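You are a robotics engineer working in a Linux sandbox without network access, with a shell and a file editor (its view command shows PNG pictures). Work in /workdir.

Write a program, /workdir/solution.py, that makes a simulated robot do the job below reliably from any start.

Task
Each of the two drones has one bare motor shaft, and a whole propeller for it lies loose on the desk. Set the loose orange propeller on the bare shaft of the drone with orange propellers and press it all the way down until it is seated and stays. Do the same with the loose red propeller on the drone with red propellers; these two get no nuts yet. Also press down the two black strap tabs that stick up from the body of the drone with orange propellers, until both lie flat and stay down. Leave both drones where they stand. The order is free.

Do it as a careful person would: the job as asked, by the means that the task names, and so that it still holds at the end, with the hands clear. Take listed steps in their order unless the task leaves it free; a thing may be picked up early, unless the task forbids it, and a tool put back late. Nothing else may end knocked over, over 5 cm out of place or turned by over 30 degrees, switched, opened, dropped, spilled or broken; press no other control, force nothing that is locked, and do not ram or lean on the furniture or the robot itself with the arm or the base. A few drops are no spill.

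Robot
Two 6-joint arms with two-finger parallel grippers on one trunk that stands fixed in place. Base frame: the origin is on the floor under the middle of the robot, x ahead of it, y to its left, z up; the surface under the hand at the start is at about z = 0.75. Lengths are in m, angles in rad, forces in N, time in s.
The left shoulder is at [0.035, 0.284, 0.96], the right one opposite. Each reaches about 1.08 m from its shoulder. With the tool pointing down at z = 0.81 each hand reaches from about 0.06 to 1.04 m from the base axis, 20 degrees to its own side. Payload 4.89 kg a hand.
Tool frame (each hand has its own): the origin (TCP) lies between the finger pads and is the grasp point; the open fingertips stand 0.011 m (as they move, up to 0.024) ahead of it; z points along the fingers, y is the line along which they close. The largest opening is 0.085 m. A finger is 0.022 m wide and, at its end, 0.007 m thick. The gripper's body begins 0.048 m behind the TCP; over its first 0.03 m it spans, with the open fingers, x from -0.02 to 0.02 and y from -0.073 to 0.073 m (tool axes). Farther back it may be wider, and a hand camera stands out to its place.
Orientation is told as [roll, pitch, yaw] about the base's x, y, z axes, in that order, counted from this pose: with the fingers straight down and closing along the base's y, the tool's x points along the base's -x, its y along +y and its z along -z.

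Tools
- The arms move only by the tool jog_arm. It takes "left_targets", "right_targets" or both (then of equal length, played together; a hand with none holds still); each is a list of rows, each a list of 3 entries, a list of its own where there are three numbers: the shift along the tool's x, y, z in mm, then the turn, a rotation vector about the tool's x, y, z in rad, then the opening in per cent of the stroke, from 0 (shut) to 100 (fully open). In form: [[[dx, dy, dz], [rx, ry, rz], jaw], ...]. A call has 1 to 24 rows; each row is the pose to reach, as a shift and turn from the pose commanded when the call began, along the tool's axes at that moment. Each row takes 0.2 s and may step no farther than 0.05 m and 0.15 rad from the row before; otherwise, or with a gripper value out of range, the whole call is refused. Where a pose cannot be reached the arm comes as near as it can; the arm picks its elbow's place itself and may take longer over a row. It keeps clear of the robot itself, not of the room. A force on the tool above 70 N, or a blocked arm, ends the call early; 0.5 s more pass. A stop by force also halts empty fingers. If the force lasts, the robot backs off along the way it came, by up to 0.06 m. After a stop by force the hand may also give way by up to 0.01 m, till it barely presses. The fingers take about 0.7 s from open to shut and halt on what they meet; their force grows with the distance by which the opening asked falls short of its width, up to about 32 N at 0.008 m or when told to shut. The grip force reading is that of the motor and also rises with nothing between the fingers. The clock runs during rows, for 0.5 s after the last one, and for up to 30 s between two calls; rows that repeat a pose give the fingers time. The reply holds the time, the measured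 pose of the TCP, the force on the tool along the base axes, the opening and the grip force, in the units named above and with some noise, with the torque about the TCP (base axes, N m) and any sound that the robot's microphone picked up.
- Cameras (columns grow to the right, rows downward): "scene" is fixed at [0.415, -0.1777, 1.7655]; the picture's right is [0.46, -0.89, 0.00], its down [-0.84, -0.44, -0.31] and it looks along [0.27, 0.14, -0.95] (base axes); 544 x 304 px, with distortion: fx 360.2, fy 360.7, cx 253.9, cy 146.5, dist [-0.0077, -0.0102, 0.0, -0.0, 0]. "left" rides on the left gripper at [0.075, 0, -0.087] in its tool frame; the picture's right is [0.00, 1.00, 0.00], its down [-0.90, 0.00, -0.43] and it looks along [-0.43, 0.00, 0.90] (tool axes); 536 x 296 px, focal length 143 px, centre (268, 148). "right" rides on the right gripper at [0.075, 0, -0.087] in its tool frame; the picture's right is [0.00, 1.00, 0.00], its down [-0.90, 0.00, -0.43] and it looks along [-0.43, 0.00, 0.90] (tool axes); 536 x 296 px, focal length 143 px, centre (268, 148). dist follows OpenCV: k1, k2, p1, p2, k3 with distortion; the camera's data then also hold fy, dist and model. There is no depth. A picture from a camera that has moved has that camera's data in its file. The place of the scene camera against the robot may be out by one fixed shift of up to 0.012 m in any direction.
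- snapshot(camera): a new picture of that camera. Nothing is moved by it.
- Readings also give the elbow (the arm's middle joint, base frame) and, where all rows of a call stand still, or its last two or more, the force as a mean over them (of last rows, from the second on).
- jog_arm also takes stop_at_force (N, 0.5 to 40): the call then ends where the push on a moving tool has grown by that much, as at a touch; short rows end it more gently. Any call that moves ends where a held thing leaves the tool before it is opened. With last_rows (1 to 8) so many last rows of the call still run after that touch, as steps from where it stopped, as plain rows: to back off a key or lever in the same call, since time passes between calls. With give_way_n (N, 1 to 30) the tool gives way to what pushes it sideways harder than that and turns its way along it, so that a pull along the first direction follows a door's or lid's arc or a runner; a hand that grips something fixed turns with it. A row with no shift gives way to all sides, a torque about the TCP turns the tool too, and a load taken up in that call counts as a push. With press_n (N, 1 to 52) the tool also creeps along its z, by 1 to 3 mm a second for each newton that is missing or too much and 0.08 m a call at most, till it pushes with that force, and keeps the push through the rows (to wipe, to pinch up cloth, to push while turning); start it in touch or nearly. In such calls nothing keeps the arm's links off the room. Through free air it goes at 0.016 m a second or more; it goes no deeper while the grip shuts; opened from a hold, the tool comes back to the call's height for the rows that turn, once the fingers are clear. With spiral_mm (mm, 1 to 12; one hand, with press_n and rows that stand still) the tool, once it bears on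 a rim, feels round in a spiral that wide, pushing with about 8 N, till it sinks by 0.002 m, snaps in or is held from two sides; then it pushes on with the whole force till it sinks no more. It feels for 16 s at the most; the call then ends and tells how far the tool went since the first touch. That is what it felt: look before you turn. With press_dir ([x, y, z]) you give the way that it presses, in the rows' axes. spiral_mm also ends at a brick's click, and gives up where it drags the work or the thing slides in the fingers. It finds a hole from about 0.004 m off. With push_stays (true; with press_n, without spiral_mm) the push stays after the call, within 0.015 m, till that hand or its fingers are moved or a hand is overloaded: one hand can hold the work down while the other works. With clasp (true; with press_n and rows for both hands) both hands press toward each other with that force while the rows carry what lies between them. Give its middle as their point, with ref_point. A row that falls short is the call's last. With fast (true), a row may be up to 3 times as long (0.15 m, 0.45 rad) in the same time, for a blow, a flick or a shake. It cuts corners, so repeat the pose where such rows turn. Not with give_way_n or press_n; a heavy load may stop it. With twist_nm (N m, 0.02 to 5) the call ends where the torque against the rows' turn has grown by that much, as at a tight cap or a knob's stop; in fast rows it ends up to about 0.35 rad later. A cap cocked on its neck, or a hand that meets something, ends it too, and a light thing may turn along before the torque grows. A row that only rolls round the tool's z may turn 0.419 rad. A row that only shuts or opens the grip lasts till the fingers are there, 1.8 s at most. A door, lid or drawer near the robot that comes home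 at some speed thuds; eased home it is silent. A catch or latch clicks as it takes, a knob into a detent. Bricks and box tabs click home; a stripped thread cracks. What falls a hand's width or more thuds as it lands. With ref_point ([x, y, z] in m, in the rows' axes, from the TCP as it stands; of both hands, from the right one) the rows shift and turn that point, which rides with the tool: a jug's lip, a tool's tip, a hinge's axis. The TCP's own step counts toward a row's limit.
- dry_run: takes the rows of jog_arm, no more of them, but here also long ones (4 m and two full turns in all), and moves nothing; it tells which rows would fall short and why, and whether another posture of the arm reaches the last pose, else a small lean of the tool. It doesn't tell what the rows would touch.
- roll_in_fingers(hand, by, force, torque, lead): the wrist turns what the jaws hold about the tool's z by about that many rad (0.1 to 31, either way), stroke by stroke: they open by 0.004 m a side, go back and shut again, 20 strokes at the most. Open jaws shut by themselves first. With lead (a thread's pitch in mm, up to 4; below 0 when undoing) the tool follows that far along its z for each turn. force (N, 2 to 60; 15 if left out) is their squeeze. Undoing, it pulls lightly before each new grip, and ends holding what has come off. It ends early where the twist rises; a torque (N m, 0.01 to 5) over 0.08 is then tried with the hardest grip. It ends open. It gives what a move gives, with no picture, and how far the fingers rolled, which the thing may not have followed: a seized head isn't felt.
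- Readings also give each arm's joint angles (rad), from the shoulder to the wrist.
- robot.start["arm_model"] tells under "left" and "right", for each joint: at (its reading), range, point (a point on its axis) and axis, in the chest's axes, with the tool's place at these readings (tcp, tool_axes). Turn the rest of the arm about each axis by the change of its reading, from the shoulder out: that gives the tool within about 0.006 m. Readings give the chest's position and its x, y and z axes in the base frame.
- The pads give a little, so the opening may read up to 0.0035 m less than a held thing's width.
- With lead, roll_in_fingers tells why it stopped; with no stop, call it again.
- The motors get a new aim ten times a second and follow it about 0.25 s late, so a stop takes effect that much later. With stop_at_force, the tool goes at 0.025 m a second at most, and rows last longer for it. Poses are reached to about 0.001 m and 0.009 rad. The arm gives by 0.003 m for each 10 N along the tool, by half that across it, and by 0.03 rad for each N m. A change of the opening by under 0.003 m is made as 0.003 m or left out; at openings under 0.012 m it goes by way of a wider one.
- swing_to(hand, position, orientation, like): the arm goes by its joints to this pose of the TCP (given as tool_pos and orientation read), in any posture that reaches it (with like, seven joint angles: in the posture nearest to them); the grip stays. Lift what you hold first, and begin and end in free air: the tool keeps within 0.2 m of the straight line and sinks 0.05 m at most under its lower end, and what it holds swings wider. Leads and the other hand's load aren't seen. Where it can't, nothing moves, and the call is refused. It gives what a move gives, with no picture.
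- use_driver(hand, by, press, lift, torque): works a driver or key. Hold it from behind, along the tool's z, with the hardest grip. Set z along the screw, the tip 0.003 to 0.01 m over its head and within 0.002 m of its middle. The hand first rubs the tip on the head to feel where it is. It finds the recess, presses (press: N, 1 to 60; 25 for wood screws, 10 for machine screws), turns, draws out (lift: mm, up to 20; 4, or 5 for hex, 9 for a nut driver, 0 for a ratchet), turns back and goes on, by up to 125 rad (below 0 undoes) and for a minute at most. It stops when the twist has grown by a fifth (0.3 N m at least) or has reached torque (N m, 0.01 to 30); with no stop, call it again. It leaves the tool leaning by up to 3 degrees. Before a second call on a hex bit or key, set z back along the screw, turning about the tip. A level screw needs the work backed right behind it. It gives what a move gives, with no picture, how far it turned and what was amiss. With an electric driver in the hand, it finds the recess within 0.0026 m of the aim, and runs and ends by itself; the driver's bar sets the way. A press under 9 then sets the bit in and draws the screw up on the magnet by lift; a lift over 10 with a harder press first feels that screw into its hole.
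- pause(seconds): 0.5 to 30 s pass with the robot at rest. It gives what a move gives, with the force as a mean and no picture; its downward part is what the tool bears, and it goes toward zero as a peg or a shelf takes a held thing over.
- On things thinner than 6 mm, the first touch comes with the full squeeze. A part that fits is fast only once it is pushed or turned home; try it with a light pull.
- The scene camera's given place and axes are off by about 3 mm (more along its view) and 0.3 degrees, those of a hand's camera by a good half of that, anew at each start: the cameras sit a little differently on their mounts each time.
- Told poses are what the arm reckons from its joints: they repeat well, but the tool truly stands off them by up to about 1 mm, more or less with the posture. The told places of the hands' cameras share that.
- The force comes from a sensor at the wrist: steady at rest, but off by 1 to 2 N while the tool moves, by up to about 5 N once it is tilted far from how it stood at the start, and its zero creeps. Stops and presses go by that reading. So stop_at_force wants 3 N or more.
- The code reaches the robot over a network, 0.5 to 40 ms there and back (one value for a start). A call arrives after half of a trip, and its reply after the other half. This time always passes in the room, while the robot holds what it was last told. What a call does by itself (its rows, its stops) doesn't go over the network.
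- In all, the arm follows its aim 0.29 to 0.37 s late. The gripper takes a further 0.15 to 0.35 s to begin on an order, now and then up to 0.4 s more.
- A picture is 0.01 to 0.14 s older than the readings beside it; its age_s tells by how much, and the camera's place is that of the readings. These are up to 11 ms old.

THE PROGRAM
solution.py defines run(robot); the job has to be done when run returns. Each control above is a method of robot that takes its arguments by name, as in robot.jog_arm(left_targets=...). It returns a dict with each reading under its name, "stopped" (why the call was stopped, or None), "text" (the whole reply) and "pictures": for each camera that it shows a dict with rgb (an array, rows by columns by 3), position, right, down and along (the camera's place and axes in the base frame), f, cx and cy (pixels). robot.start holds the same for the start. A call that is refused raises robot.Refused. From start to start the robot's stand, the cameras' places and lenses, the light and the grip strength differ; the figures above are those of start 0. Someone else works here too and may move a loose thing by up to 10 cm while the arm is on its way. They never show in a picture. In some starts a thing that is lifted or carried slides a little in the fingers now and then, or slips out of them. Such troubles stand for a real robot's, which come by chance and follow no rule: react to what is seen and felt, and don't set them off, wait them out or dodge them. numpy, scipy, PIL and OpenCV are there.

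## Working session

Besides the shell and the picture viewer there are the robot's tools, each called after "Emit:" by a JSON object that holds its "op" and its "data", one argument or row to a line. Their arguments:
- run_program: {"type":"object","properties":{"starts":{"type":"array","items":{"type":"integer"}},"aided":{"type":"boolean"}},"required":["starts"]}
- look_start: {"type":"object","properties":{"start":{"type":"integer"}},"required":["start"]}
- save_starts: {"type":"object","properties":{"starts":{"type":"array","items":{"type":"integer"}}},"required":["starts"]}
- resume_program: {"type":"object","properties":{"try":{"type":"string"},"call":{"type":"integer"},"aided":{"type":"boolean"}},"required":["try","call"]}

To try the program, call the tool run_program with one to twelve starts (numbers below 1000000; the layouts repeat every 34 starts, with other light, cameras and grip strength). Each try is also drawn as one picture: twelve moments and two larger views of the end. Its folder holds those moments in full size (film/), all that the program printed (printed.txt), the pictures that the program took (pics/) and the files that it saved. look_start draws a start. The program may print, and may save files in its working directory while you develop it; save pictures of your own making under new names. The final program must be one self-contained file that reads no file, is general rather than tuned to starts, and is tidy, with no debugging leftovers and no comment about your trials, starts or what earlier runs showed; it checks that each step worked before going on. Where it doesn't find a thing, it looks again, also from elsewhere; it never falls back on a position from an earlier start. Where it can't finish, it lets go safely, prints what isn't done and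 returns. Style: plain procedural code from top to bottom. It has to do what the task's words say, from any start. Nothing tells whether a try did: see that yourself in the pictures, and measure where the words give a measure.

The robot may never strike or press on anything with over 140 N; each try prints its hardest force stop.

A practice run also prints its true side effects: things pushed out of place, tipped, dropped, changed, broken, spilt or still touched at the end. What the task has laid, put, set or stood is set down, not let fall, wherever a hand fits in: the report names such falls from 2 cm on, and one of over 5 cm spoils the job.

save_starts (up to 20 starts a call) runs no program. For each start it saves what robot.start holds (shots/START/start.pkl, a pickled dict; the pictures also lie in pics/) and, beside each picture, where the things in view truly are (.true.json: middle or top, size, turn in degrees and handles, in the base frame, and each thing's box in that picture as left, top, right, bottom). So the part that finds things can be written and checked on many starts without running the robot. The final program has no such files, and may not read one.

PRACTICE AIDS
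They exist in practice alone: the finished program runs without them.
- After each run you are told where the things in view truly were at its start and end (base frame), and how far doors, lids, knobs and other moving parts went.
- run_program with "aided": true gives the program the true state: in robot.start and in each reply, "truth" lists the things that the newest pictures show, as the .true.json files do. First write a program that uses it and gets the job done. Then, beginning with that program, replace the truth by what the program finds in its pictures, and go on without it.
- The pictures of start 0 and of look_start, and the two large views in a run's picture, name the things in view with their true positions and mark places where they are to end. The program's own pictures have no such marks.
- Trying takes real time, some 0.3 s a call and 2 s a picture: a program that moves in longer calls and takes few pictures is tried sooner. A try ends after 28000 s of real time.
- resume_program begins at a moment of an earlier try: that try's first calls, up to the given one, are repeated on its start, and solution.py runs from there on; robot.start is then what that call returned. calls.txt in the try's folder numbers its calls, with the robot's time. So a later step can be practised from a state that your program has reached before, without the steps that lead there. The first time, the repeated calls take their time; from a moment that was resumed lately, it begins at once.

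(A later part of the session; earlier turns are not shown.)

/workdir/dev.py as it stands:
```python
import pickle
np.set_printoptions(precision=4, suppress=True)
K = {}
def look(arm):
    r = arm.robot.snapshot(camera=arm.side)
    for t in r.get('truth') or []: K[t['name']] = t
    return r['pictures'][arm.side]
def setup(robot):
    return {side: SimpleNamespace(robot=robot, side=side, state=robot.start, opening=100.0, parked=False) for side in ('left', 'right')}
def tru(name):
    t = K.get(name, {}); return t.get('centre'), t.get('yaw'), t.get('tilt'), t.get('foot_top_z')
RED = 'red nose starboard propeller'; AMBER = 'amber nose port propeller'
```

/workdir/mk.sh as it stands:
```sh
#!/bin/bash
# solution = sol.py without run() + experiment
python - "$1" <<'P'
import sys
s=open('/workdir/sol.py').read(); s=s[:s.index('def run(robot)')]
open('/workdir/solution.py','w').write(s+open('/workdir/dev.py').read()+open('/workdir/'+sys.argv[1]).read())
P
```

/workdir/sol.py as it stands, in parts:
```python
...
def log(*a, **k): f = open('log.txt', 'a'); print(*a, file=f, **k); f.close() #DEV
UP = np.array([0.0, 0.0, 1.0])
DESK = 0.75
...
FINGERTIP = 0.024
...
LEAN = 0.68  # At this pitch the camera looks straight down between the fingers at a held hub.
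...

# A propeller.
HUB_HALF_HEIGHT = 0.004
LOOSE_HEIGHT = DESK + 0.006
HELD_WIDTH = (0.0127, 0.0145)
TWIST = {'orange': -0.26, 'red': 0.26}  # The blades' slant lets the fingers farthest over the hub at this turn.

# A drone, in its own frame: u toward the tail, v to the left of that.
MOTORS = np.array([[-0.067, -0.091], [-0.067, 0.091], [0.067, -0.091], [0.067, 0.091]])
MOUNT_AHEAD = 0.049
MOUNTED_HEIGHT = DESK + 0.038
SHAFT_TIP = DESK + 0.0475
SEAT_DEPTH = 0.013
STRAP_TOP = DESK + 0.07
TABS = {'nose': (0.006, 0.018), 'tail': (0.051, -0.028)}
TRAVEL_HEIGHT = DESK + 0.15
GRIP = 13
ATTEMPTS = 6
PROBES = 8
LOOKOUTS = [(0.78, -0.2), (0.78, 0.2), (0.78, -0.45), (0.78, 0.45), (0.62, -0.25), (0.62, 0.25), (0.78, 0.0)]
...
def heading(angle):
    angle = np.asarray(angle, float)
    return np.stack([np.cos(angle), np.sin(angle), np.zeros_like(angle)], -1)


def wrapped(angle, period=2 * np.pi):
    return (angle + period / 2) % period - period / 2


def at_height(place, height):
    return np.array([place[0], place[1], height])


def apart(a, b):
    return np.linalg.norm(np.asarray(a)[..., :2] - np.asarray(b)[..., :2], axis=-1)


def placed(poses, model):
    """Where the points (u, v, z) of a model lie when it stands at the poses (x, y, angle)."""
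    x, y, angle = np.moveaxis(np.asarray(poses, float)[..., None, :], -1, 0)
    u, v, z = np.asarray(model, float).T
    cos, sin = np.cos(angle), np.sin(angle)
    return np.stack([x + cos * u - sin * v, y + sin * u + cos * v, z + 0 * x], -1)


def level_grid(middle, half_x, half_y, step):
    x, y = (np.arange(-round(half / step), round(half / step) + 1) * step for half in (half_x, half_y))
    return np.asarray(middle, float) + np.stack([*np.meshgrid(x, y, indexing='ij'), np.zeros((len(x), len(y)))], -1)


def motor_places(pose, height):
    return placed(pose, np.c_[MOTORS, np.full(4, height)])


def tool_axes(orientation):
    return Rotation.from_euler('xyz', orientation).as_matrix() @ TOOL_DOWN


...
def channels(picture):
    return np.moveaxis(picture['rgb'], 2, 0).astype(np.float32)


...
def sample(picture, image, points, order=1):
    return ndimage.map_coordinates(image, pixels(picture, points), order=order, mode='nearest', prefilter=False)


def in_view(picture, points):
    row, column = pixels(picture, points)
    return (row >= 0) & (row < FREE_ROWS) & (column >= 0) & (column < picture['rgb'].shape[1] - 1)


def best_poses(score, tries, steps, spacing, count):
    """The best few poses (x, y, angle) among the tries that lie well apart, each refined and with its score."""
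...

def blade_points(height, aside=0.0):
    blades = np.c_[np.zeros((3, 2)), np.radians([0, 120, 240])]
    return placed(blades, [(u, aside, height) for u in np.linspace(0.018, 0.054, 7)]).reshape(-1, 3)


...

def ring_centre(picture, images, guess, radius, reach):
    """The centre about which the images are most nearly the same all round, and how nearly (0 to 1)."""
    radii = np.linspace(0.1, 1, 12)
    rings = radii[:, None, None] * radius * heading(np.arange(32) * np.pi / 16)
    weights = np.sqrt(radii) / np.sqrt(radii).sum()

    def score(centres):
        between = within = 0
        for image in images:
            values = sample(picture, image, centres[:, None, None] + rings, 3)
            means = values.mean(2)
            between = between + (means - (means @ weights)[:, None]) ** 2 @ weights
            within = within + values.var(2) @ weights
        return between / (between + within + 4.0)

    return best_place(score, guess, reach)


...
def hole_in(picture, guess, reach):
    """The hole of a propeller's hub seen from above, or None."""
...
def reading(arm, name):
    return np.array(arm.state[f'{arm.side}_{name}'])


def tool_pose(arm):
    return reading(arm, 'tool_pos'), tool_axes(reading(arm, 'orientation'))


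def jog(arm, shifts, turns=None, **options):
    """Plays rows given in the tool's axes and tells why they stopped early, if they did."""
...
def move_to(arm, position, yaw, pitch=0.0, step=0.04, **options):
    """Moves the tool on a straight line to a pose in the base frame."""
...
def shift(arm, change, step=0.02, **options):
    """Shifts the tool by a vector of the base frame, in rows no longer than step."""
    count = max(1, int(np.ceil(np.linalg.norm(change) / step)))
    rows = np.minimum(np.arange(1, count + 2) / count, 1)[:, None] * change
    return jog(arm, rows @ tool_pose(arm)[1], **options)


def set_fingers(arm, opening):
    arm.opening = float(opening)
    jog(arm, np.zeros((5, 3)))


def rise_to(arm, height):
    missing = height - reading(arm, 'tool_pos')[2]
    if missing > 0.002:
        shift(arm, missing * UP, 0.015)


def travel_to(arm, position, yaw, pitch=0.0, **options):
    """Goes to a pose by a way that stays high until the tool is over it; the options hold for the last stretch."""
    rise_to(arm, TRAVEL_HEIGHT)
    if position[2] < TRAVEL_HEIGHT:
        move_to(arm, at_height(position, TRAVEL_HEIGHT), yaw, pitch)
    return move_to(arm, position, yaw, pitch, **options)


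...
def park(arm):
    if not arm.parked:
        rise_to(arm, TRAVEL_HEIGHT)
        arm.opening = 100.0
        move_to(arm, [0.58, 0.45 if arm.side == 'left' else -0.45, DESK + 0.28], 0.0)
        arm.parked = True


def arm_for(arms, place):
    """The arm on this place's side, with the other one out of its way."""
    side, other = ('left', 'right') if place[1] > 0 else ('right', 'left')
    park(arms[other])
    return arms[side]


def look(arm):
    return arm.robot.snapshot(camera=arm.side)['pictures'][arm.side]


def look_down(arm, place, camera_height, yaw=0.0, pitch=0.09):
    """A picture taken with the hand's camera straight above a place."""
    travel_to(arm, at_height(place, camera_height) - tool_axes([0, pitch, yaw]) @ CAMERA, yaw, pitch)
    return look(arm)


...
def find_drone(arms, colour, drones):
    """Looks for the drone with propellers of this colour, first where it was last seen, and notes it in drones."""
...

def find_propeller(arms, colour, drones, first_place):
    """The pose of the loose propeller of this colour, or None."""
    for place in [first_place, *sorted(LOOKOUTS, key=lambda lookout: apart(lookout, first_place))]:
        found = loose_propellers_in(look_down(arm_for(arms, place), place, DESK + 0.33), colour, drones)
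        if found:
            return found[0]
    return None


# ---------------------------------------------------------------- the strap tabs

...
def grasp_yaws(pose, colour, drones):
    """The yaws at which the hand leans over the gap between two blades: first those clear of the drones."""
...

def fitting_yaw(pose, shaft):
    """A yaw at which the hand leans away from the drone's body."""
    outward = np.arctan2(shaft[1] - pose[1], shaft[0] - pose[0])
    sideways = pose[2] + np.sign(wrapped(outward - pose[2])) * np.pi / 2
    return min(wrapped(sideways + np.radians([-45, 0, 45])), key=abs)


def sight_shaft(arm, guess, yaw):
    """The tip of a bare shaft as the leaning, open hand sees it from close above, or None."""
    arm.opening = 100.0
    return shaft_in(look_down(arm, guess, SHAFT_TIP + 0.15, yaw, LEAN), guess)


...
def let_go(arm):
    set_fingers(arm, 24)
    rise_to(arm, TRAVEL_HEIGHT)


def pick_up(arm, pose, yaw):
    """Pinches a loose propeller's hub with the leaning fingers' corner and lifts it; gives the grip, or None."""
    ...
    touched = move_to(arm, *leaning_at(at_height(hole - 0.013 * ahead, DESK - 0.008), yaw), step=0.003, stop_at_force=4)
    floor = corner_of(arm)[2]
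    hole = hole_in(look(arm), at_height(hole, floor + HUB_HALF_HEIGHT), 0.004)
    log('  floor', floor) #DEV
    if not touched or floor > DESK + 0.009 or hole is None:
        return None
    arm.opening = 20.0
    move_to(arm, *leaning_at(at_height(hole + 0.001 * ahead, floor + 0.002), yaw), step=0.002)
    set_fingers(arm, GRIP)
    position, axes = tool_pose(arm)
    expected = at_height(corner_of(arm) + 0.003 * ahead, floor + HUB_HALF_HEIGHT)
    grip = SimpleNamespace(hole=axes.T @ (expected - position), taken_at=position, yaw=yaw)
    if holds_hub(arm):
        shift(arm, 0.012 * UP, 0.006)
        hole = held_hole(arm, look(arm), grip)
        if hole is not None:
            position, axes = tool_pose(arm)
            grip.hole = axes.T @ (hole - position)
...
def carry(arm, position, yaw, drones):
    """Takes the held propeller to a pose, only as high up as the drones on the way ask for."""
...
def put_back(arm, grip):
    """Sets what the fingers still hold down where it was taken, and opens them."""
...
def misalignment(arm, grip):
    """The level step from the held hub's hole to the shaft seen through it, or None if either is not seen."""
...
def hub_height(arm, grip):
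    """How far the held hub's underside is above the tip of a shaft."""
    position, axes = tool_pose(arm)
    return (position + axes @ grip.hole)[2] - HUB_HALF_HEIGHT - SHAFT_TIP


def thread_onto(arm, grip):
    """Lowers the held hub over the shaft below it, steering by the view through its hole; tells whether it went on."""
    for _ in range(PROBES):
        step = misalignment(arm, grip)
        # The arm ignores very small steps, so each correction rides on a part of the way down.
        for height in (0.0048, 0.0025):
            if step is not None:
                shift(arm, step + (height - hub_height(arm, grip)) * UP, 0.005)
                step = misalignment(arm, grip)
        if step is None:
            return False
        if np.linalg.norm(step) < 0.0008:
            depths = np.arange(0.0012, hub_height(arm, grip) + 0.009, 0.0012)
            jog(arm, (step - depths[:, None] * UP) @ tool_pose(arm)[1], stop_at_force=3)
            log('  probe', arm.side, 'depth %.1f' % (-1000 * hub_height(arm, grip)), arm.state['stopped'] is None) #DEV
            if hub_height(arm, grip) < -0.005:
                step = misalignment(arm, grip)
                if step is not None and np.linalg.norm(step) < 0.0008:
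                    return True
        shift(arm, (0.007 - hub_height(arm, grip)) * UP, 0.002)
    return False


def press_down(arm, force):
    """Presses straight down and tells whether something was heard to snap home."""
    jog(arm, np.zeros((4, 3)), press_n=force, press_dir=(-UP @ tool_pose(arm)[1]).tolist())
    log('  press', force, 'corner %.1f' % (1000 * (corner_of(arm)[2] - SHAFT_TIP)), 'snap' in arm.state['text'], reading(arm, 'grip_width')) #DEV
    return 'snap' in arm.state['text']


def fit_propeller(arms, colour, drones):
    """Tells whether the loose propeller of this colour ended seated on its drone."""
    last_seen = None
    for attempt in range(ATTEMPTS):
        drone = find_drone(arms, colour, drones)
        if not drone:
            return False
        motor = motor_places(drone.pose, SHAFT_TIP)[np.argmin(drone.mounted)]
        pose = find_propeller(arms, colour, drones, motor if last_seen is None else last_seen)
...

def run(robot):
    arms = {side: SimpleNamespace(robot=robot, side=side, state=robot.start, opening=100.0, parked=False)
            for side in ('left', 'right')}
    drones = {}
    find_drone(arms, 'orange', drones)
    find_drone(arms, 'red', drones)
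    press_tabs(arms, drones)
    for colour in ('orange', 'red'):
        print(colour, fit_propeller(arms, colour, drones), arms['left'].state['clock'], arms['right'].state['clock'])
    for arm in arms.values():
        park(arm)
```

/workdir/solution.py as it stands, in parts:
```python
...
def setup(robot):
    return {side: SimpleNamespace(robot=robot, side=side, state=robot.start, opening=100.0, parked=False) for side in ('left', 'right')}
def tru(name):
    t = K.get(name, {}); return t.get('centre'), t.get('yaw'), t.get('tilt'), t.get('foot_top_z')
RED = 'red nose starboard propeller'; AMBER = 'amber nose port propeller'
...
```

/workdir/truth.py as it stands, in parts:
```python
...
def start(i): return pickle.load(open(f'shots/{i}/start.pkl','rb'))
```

```bash
cd /workdir && cp sol.py sol_v2.py && python - <<'E'
s=open('sol.py').read()
def rep(a,b,new):
    global s
    i=s.index(a); j=s.index(b,i); s=s[:i]+new+s[j:]
rep('# A propeller.','# A drone, in its own','''# A propeller.
HUB_HALF_HEIGHT = 0.004
BLADE_LENGTH = 0.065
BLADE_ANGLES = np.radians([0, 120, 240])
LOOSE_HEIGHT = DESK + 0.006
HELD_WIDTH = (0.0127, 0.0145)
TWIST = {'orange': -0.26, 'red': 0.26}  # The blades' slant lets the fingers farthest over the hub at this turn.

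''')
s=s.replace('''MOUNT_AHEAD = 0.049
''','''FRAME = np.array([(*(share * motor), 0.015) for motor in MOTORS for share in (0.4, 0.6, 0.8, 1.0)]
                 + [(u, 0.0, 0.04) for u in (-0.04, 0.0, 0.04, 0.08)])  # Circles (u, v, radius) that cover it.
MOUNT_AHEAD = 0.049
''').replace('SEAT_DEPTH = 0.013\n','').replace('GRIP = 13\nATTEMPTS = 6\n','ATTEMPTS = 10\n')
rep('def blade_points','def ring_centre','''def blade_points(height, offsets):
    """Points of a propeller in its own frame: for each blade, lines along it at these offsets from its middle."""
    lines = [(u, v, height) for v in offsets for u in np.linspace(0.018, 0.054, 7)]
    return placed(np.c_[np.zeros((3, 2)), BLADE_ANGLES], lines).reshape(-1, 3)


def blade_score(picture, put):
    """How much warmer than their surroundings the blades look, for each pose in which put places a propeller's points."""
    red, green, blue = channels(picture)
    points = put(blade_points(0.0, (-0.003, 0.003, -0.012, 0.012)))
    warm = sample(picture, red - 0.35 * (green + blue), points).reshape(len(points), 3, 4, -1)
    blades = np.tanh((warm[:, :, :2].mean(2) - warm[:, :, 2:].max(2)) / 30).mean(2)
    return (blades.mean(1) + blades.min(1)) / 2


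def propellers_at(picture, hubs, height, count):
    """Poses of level propellers at or near these hub places."""
    angles = np.radians(np.arange(0, 120, 8))
    tries = np.c_[np.repeat(hubs[:, :2], len(angles), 0), np.tile(angles, len(hubs))]
    return best_poses(lambda poses: blade_score(picture, lambda points: placed(poses, points + height * UP)),
                      tries, (0.0015, 0.0015, 0.05), 0.03, count)


def propeller_colour(picture, poses, height):
    points = placed(poses, blade_points(height, [0.0]))
    _, green, blue = (sample(picture, channel, points) for channel in channels(picture))
    return 'orange' if np.median((green - blue) / (green + blue + 20)) > 0.07 else 'red'


def loose_propellers_in(picture, colour, other_motors):
    """Poses of propellers of this colour that are not on one of the other motors, the clearest first."""
    red, green, _ = channels(picture)
    camera = picture['position']
    behind = camera + (other_motors - camera) * (camera[2] - LOOSE_HEIGHT) / (camera[2] - MOUNTED_HEIGHT)
    grid = level_grid(at_height(camera, LOOSE_HEIGHT), 0.25, 0.45, 0.004)
    redness = cv2.blur(sample(picture, red - green, grid), (7, 7))
    likely = grid[(redness > cv2.blur(redness, (31, 31)) + 4) & in_view(picture, grid)]
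    likely = likely[apart(likely[:, None], behind).min(1) > 0.04]
    found = propellers_at(picture, likely, LOOSE_HEIGHT, 4)
    log('  candidates', [(np.round(pose, 3).tolist(), round(score, 2), propeller_colour(picture, pose, LOOSE_HEIGHT)) for pose, score in found if score > 0.25]) #DEV
    return [pose for pose, score in found if score > 0.35 and apart(pose, behind).min() > 0.04
            and propeller_colour(picture, pose, LOOSE_HEIGHT) == colour]


def tilted(poses, model):
    """Where the points of a model lie at the poses (x, y, z, tilt about x, tilt about y, angle)."""
    turns = Rotation.from_rotvec(poses[:, 3:] * [1, 1, 0]) * Rotation.from_rotvec(poses[:, 3:] * [0, 0, 1])
    return poses[:, None, :3] + np.einsum('nij,kj->nki', turns.as_matrix(), model)


def tilted_propeller_in(pictures, guess):
    """The pose in space that fits several pictures of a propeller best, with its score."""
    dice = np.random.default_rng(0)
    spread = np.array([0.008, 0.008, 0.015, 0.3, 0.3, 0.2])
    best = np.array([[guess[0], guess[1], LOOSE_HEIGHT + 0.015, 0.0, 0.0, guess[2]]])
    for scale in np.geomspace(1, 0.03, 9):
        poses = np.r_[best, best[np.arange(4000) % len(best)] + scale * spread * dice.normal(size=(4000, 6))]
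        scores = np.mean([blade_score(picture, lambda points: tilted(poses, points)) for picture in pictures], 0)
        best = poses[np.argsort(-scores)[:100]]
    return best[0], scores.max()


''')
rep('def find_propeller','# ---------------------------------------------------------------- the strap','''def find_propeller(arms, colour, other_motors, first_place):
    """The pose of the loose propeller of this colour, or None."""
    for place in [first_place, *sorted(LOOKOUTS, key=lambda lookout: apart(lookout, first_place))]:
        found = loose_propellers_in(look_down(arm_for(arms, place), place, DESK + 0.33), colour, other_motors)
        if found:
            return found[0]
    return None


def examine_propeller(arm, pose):
    """The pose in space of a propeller that may lie on something, or None."""
    pictures = [look_down(arm, pose, DESK + 0.28)]
    hubs = level_grid(at_height(pose, 0.0), 0.028, 0.028, 0.004).reshape(-1, 3)
    pose = propellers_at(pictures[0], hubs, LOOSE_HEIGHT + 0.015, 1)[0][0]
    pictures += [look_down(arm, pose + aside, DESK + 0.26) for aside in ([-0.06, -0.09, 0], [-0.06, 0.09, 0])]
    found, score = tilted_propeller_in(pictures, pose)
    log('  tilted', np.round(found, 4), round(score, 2)) #DEV
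    return found if score > 0.3 else None


''')
s=s.replace('''    set_fingers(arm, GRIP)
''','''    set_fingers(arm, 13)
    if reading(arm, 'grip_force') < 10:
        set_fingers(arm, 9)
''')
rep('            depths = np.arange(0.0012','        shift(arm, (0.007 - hub','''            depths = np.arange(0.0012, hub_height(arm, grip) + 0.0105, 0.0012)
            stopped = jog(arm, (step - depths[:, None] * UP) @ tool_pose(arm)[1], stop_at_force=3)
            log('  probe', arm.side, 'depth %.1f' % (-1000 * hub_height(arm, grip)), arm.state['stopped'] is None) #DEV
            # A hub that misses rocks the drone, so it has to go deeper than that and show the shaft in its middle.
            if not stopped or hub_height(arm, grip) < -0.008:
                step = misalignment(arm, grip)
                if step is not None and np.linalg.norm(step) < 0.0008:
                    return True
''')
rep('def fit_propeller','def run(','''def clearance(places, drones, other_motors):
    """How far places are, on the level, from the nearest drone and the sweep of its mounted propellers."""
    circles = np.concatenate([placed(drone.pose, FRAME) for drone in drones.values()]
                             + [other_motors * [1, 1, 0] + BLADE_LENGTH * UP])
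    return np.min(apart(np.asarray(places)[..., None, :], circles) - circles[:, 2], -1)


def move_by_blade(arm, pose, place, drones, other_motors):
    """Takes a propeller that lies on or against something by its freest blade and sets it down at a place."""
    fingers = placed(np.c_[np.zeros((3, 2)), BLADE_ANGLES], [(0.042, v, 0.0) for v in (0.0, -0.018, 0.018)])
    fingers = tilted(pose[None], fingers.reshape(-1, 3)).reshape(3, 3, 3)
    blade = fingers[np.argmax(clearance(fingers, drones, other_motors).min(1)), 0]
    outward = blade - pose[:3]
    yaw = wrapped(np.arctan2(outward[1], outward[0]), np.pi)
    arm.opening = 36.0
    travel_to(arm, blade + (0.03 + FINGERTIP) * UP, yaw, stop_at_force=5)
    if move_to(arm, blade + (FINGERTIP - 0.016) * UP, yaw, step=0.004, stop_at_force=4):
        shift(arm, 0.0035 * UP)
    set_fingers(arm, 0)
    taken_at = reading(arm, 'tool_pos')
    log('  blade', np.round(blade, 4), 'taken', taken_at, reading(arm, 'grip_width'), reading(arm, 'force')) #DEV
    above = at_height(taken_at, taken_at[2] + 0.06)
    if reading(arm, 'grip_width') > 0.0008 and not move_to(arm, above, yaw, step=0.01, stop_at_force=5):
        above = at_height(np.asarray(place)[:2] + outward[:2], above[2])
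        if not move_to(arm, above, yaw):
            move_to(arm, at_height(above, DESK + FINGERTIP - 0.003), yaw, step=0.005, stop_at_force=3)
    log('  set down', reading(arm, 'tool_pos'), reading(arm, 'grip_width'), arm.state['stopped']) #DEV
    set_fingers(arm, 36)
    rise_to(arm, TRAVEL_HEIGHT)


def press_with_fingertips(arm, hub, yaw):
    """Presses on a hub that sits on its shaft with a fingertip on either side; tells whether it snapped home."""
    hole = hole_in(look_down(arm, hub, SHAFT_TIP + 0.15, yaw, LEAN), hub, 0.005)
    if hole is None:
        return False
    arm.opening = 10.0
    travel_to(arm, at_height(hole, SHAFT_TIP + 0.02 + FINGERTIP), yaw)
    seated = False
    if move_to(arm, at_height(hole, MOUNTED_HEIGHT - 0.008 + FINGERTIP), yaw, step=0.003, stop_at_force=4):
        seated = 'snap' in arm.state['text'] or press_down(arm, 20) or press_down(arm, 30)
    rise_to(arm, TRAVEL_HEIGHT)
    return seated


def fit_propeller(arms, colour, drones):
    """Tells whether the loose propeller of this colour ended seated on its drone."""
    bare = last_seen = free_place = None
    failed_grasps = 0
    for _ in range(ATTEMPTS):
        drone = find_drone(arms, colour, drones)
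        if not drone:
            return False
        bare = np.argmin(drone.mounted) if bare is None else bare
        motor = motor_places(drone.pose, SHAFT_TIP)[bare]
        motors = np.concatenate([motor_places(known.pose, MOUNTED_HEIGHT) for known in drones.values()])
        other_motors = motors[apart(motors, motor) > 0.01]
        pose = find_propeller(arms, colour, other_motors, motor if last_seen is None else last_seen)
        log('  propeller', colour, pose) #DEV
        if pose is None:
            continue
        if last_seen is None or apart(pose, last_seen) > 0.02:
            failed_grasps = 0
        last_seen = pose
        arm = arm_for(arms, (pose + motor) / 2)
        yaw = fitting_yaw(drone.pose, motor)

        if clearance(pose, drones, other_motors) < BLADE_LENGTH + 0.005 or failed_grasps == 2:
            lying = examine_propeller(arm, pose)
            if lying is None:
                continue
            if apart(lying, motor) < 0.005 and np.linalg.norm(lying[3:5]) < 0.2:
                if press_with_fingertips(arm, at_height(motor, lying[2]), yaw):
                    return True
            else:
                last_seen = motor + 0.16 * heading(sideways(drone.pose, motor)) if free_place is None else free_place
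                move_by_blade(arm, lying, last_seen, drones, other_motors)
                failed_grasps = 0
            continue

        shaft = sight_shaft(arm, motor, yaw)
        if shaft is None:
            continue
        grip = pick_up(arm, pose, grasp_yaws(pose, colour, drones)[failed_grasps])
        if not grip:
            failed_grasps += 1
            continue
        free_place = pose if free_place is None else free_place
        over_shaft = shaft + (0.007 + HUB_HALF_HEIGHT) * UP - tool_axes([0, LEAN, yaw]) @ grip.hole
        if DROPS: drop(arm, over_shaft, yaw, drones, grip, colour); continue #DEV
        if carry(arm, over_shaft, yaw, drones) or not thread_onto(arm, grip):
            put_back(arm, grip)
            continue
        seated = press_down(arm, 20) or press_down(arm, 30)
        let_go(arm)
        if seated:
            return True
    return False


''')
rep('def fitting_yaw','def sight_shaft','''def sideways(pose, motor):
    """The angle that points away from a drone's flank, on this motor's side."""
    outward = np.arctan2(motor[1] - pose[1], motor[0] - pose[0])
    return pose[2] + np.sign(wrapped(outward - pose[2])) * np.pi / 2


def fitting_yaw(pose, motor):
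    """A yaw at which the hand leans away from the drone's body."""
    return min(wrapped(sideways(pose, motor) + np.radians([-45, 0, 45])), key=abs)


''')
s=s.replace("UP = np.array([0.0, 0.0, 1.0])","DROPS = [] #DEV\nUP = np.array([0.0, 0.0, 1.0])")
open('sol.py','w').write(s)
E
cat > e31.py <<'E'
ATTEMPTS = 22
NAME = {'orange': AMBER, 'red': RED}
def drop(arm, over, yaw, drones, grip, colour):
    d = DROPS.pop(0)
    back = grip.taken_at - over; back[2] = 0; back /= np.linalg.norm(back)
    if carry(arm, over + d[0] * back + d[1] * np.cross(UP, back), yaw, drones):
        log('REAL SLIP')
    set_fingers(arm, 24); rise_to(arm, TRAVEL_HEIGHT)
    look(arm); log('DROP', d, colour, tru(NAME[colour]))
_ex = examine_propeller
def examine_propeller(arm, pose):
    r = _ex(arm, pose); log('  truth', tru(NAME['orange' if arm.side == 'right' else 'red']), 'clock', arm.state['clock'])
    return r
def run(robot):
    arms = setup(robot); drones = {}
    rng = np.random.default_rng(int(abs(robot.start['left_tool_pos'][0]) * 1e6) + int(robot.start['pictures']['left']['rgb'].sum()))
    find_drone(arms, 'orange', drones); find_drone(arms, 'red', drones)
    for colour in ('orange', 'red'):
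        DROPS[:] = [(round(rng.uniform(0.02, 0.06), 3), round(rng.uniform(-0.02, 0.02), 3)), (round(rng.uniform(-0.01, 0.02), 3), round(rng.uniform(-0.015, 0.015), 3)), (0.002, 0.001), (0, 0)]
        print(colour, fit_propeller(arms, colour, drones), len(DROPS))
    for arm in arms.values(): park(arm)
E
./mk.sh e31.py; python -c "import ast;ast.parse(open('solution.py').read())"
```

```text
(no output)
```

Emit:
{"op": "run_program", "data": {
  "starts": [1,2],
  "aided": true
}}

```text
start 1: the program ran to its end; ended at 1143 s after 656 calls; force stops 0; side effects: none; picture: runs/036_start1/film.png
truly, at the start (base frame, m): amber drone nose port motor middle [0.695, -0.155, 0.776], turned to -0.0 degrees (shut 0.0, open 360.0); red drone nose starboard motor middle [0.715, 0.259, 0.776], turned to 0.0 degrees (shut 0.0, open 360.0); amber drone nose strap tab middle [0.789, -0.025, 0.808], turned to 70.0 degrees (shut 0.0, open 70.0); amber drone tail strap tab middle [0.814, -0.151, 0.817], turned to 70.0 degrees (shut 0.0, open 70.0); amber nose port propeller middle [0.7, -0.346, 0.757], turned -90.0 degrees; red nose port propeller middle [0.69, 0.069, 0.786], turned -89.0 degrees; red drone nose port motor middle [0.686, 0.081, 0.775], turned to 0.3 degrees (shut 0.0, open 360.0); red drone nose strap tab middle [0.777, 0.197, 0.796], turned to -0.0 degrees (shut 0.0, open 70.0); red drone nose battery strap middle [0.772, 0.172, 0.79], slid to -0.0 (shut -0.003, open 0.003); red-propeller drone middle [0.767, 0.159, 0.777], turned -99.0 degrees; amber nose starboard propeller middle [0.727, 0.038, 0.788], turned -90.0 degrees; amber drone nose starboard motor middle [0.723, 0.026, 0.776], turned to -0.1 degrees (shut 0.0, open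 360.0); amber tail port propeller middle [0.818, -0.171, 0.788], turned -90.0 degrees; amber drone nose battery strap middle [0.781, -0.08, 0.797], slid to -0.0 (shut -0.003, open 0.003); red drone tail strap tab middle [0.807, 0.115, 0.797], turned to -0.0 degrees (shut 0.0, open 70.0); red drone tail battery strap middle [0.812, 0.14, 0.792], slid to -0.0 (shut -0.003, open 0.003)
truly, at the end (base frame, m): amber drone nose port motor middle [0.68, -0.144, 0.776], turned to -4.4 degrees (shut 0.0, open 360.0); red drone nose starboard motor middle [0.712, 0.256, 0.776], turned to -8.0 degrees (shut 0.0, open 360.0); amber drone nose strap tab middle [0.79, -0.026, 0.808], turned to 70.0 degrees (shut 0.0, open 70.0); amber drone tail strap tab middle [0.799, -0.155, 0.817], turned to 70.0 degrees (shut 0.0, open 70.0); drone video goggles middle [0.743, -0.542, 0.801], turned -20.0 degrees; red nose starboard propeller middle [0.713, 0.244, 0.786], turned -51.0 degrees; tied strap bundle middle [0.825, 0.298, 0.77], turned -96.0 degrees; red drone nose strap tab middle [0.773, 0.193, 0.796], turned to -0.0 degrees (shut 0.0, open 70.0); amber nose port propeller middle [0.67, -0.131, 0.788], turned 128.0 degrees; padded pouch middle [0.87, -0.328, 0.77]; red drone nose battery strap middle [0.768, 0.168, 0.79], slid to -0.0001 (shut -0.003, open 0.003); red tail starboard propeller middle [0.842, 0.244, 0.786], turned -91.0 degrees; red drone tail starboard motor middle [0.844, 0.232, 0.776], turned to -0.2 degrees (shut 0.0, open 360.0); amber tail port propeller middle [0.8, -0.175, 0.788], turned -97.0 degrees; red-propeller drone middle [0.762, 0.155, 0.777], turned -100.0 degrees; amber drone tail port motor middle [0.808, -0.183, 0.776], turned to 0.0 degrees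 (shut 0.0, open 360.0)
truly, parts that move: amber drone nose port motor turns from 0 (shut) to 360 (open) degrees: -0 at the start, -4.4 to 2.4 on the way, -4.4 at the end; red drone nose starboard motor turns from 0 (shut) to 360 (open) degrees: 0 at the start, -12 to 0 on the way, -8 at the end; amber drone nose strap tab turns from 0 (shut) to 70 (open) degrees: 70 at the start, 70 to 70 on the way, 70 at the end; amber drone tail strap tab turns from 0 (shut) to 70 (open) degrees: 70 at the start, 70 to 70 on the way, 70 at the end; red drone nose port motor turns from 0 (shut) to 360 (open) degrees: 0.3 at the start, 0.3 to 3.8 on the way, 3.8 at the end; red drone nose strap tab turns from 0 (shut) to 70 (open) degrees: -0 at the start, -0 to -0 on the way, -0 at the end; red drone nose battery strap slides from -3 (shut) to 3 (open) mm: -0 at the start, -0.1 to -0 on the way, -0.1 at the end; amber drone nose starboard motor turns from 0 (shut) to 360 (open) degrees: -0.1 at the start, -0.1 to 6.4 on the way, 5.2 at the end
orange True 0
red True 0

start 2: the program ran to its end; ended at 842 s after 595 calls; force stops 0; side effects: red drone prop1 tipped; picture: runs/036_start2/film.png
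truly, at the start (base frame, m): amber drone nose port motor middle [0.745, -0.205, 0.776], turned to -0.0 degrees (shut 0.0, open 360.0); red drone nose starboard motor middle [0.765, 0.209, 0.776], turned to 0.0 degrees (shut 0.0, open 360.0); amber drone nose strap tab middle [0.839, -0.075, 0.808], turned to 70.0 degrees (shut 0.0, open 70.0); amber drone tail strap tab middle [0.864, -0.201, 0.817], turned to 70.0 degrees (shut 0.0, open 70.0); amber nose port propeller middle [0.75, -0.396, 0.757], turned -90.0 degrees; red drone nose strap tab middle [0.827, 0.147, 0.796], turned to -0.0 degrees (shut 0.0, open 70.0); red drone nose battery strap middle [0.822, 0.122, 0.79], slid to -0.0 (shut -0.003, open 0.003); red nose port propeller middle [0.74, 0.019, 0.786], turned -89.0 degrees; amber drone nose battery strap middle [0.831, -0.13, 0.797], slid to -0.0 (shut -0.003, open 0.003); red drone nose port motor middle [0.736, 0.031, 0.775], turned to 0.3 degrees (shut 0.0, open 360.0); red-propeller drone middle [0.817, 0.109, 0.777], turned -99.0 degrees; amber-propeller drone middle [0.825, -0.126, 0.777], turned -99.0 degrees; red drone tail battery strap middle [0.861, 0.09, 0.792], slid to -0.0 (shut -0.003, open 0.003); amber tail port propeller middle [0.868, -0.221, 0.788], turned -90.0 degrees; red drone tail strap tab middle [0.857, 0.065, 0.797], turned to -0.0 degrees (shut 0.0, open 70.0); red nose starboard propeller middle [0.763, 0.371, 0.754], turned -90.0 degrees
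truly, at the end (base frame, m): amber drone nose port motor middle [0.756, -0.191, 0.781], turned to -6.9 degrees (shut 0.0, open 360.0); red drone nose starboard motor middle [0.763, 0.211, 0.787], turned to 0.0 degrees (shut 0.0, open 360.0); amber drone nose strap tab middle [0.852, -0.061, 0.815], turned to 70.0 degrees (shut 0.0, open 70.0); amber drone tail strap tab middle [0.876, -0.188, 0.822], turned to 70.0 degrees (shut 0.0, open 70.0); red nose starboard propeller middle [0.756, 0.257, 0.795], turned -76.0 degrees; drone video goggles middle [0.793, -0.592, 0.801], turned -20.0 degrees; amber nose port propeller middle [0.75, -0.205, 0.793], turned -114.0 degrees; padded pouch middle [0.918, -0.375, 0.772]; tied strap bundle middle [0.867, 0.25, 0.783], turned -87.0 degrees; red drone nose strap tab middle [0.827, 0.149, 0.806], turned to -0.0 degrees (shut 0.0, open 70.0)
truly, parts that move: amber drone nose port motor turns from 0 (shut) to 360 (open) degrees: -0 at the start, -7 to -0 on the way, -6.9 at the end; red drone nose starboard motor turns from 0 (shut) to 360 (open) degrees: 0 at the start, 0 to 0 on the way, 0 at the end; amber drone nose strap tab turns from 0 (shut) to 70 (open) degrees: 70 at the start, 70 to 70 on the way, 70 at the end; amber drone tail strap tab turns from 0 (shut) to 70 (open) degrees: 70 at the start, 70 to 70 on the way, 70 at the end; red drone nose strap tab turns from 0 (shut) to 70 (open) degrees: -0 at the start, -0 to -0 on the way, -0 at the end; red drone nose battery strap slides from -3 (shut) to 3 (open) mm: -0 at the start, -0 to 2.5 on the way, 2.5 at the end; amber drone nose battery strap slides from -3 (shut) to 3 (open) mm: -0 at the start, -0 to -0 on the way, 0 at the end; red drone nose port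 motor turns from 0 (shut) to 360 (open) degrees: 0.3 at the start, -2.1 to 5.2 on the way, -0 at the end
orange True 0
red False 3
```

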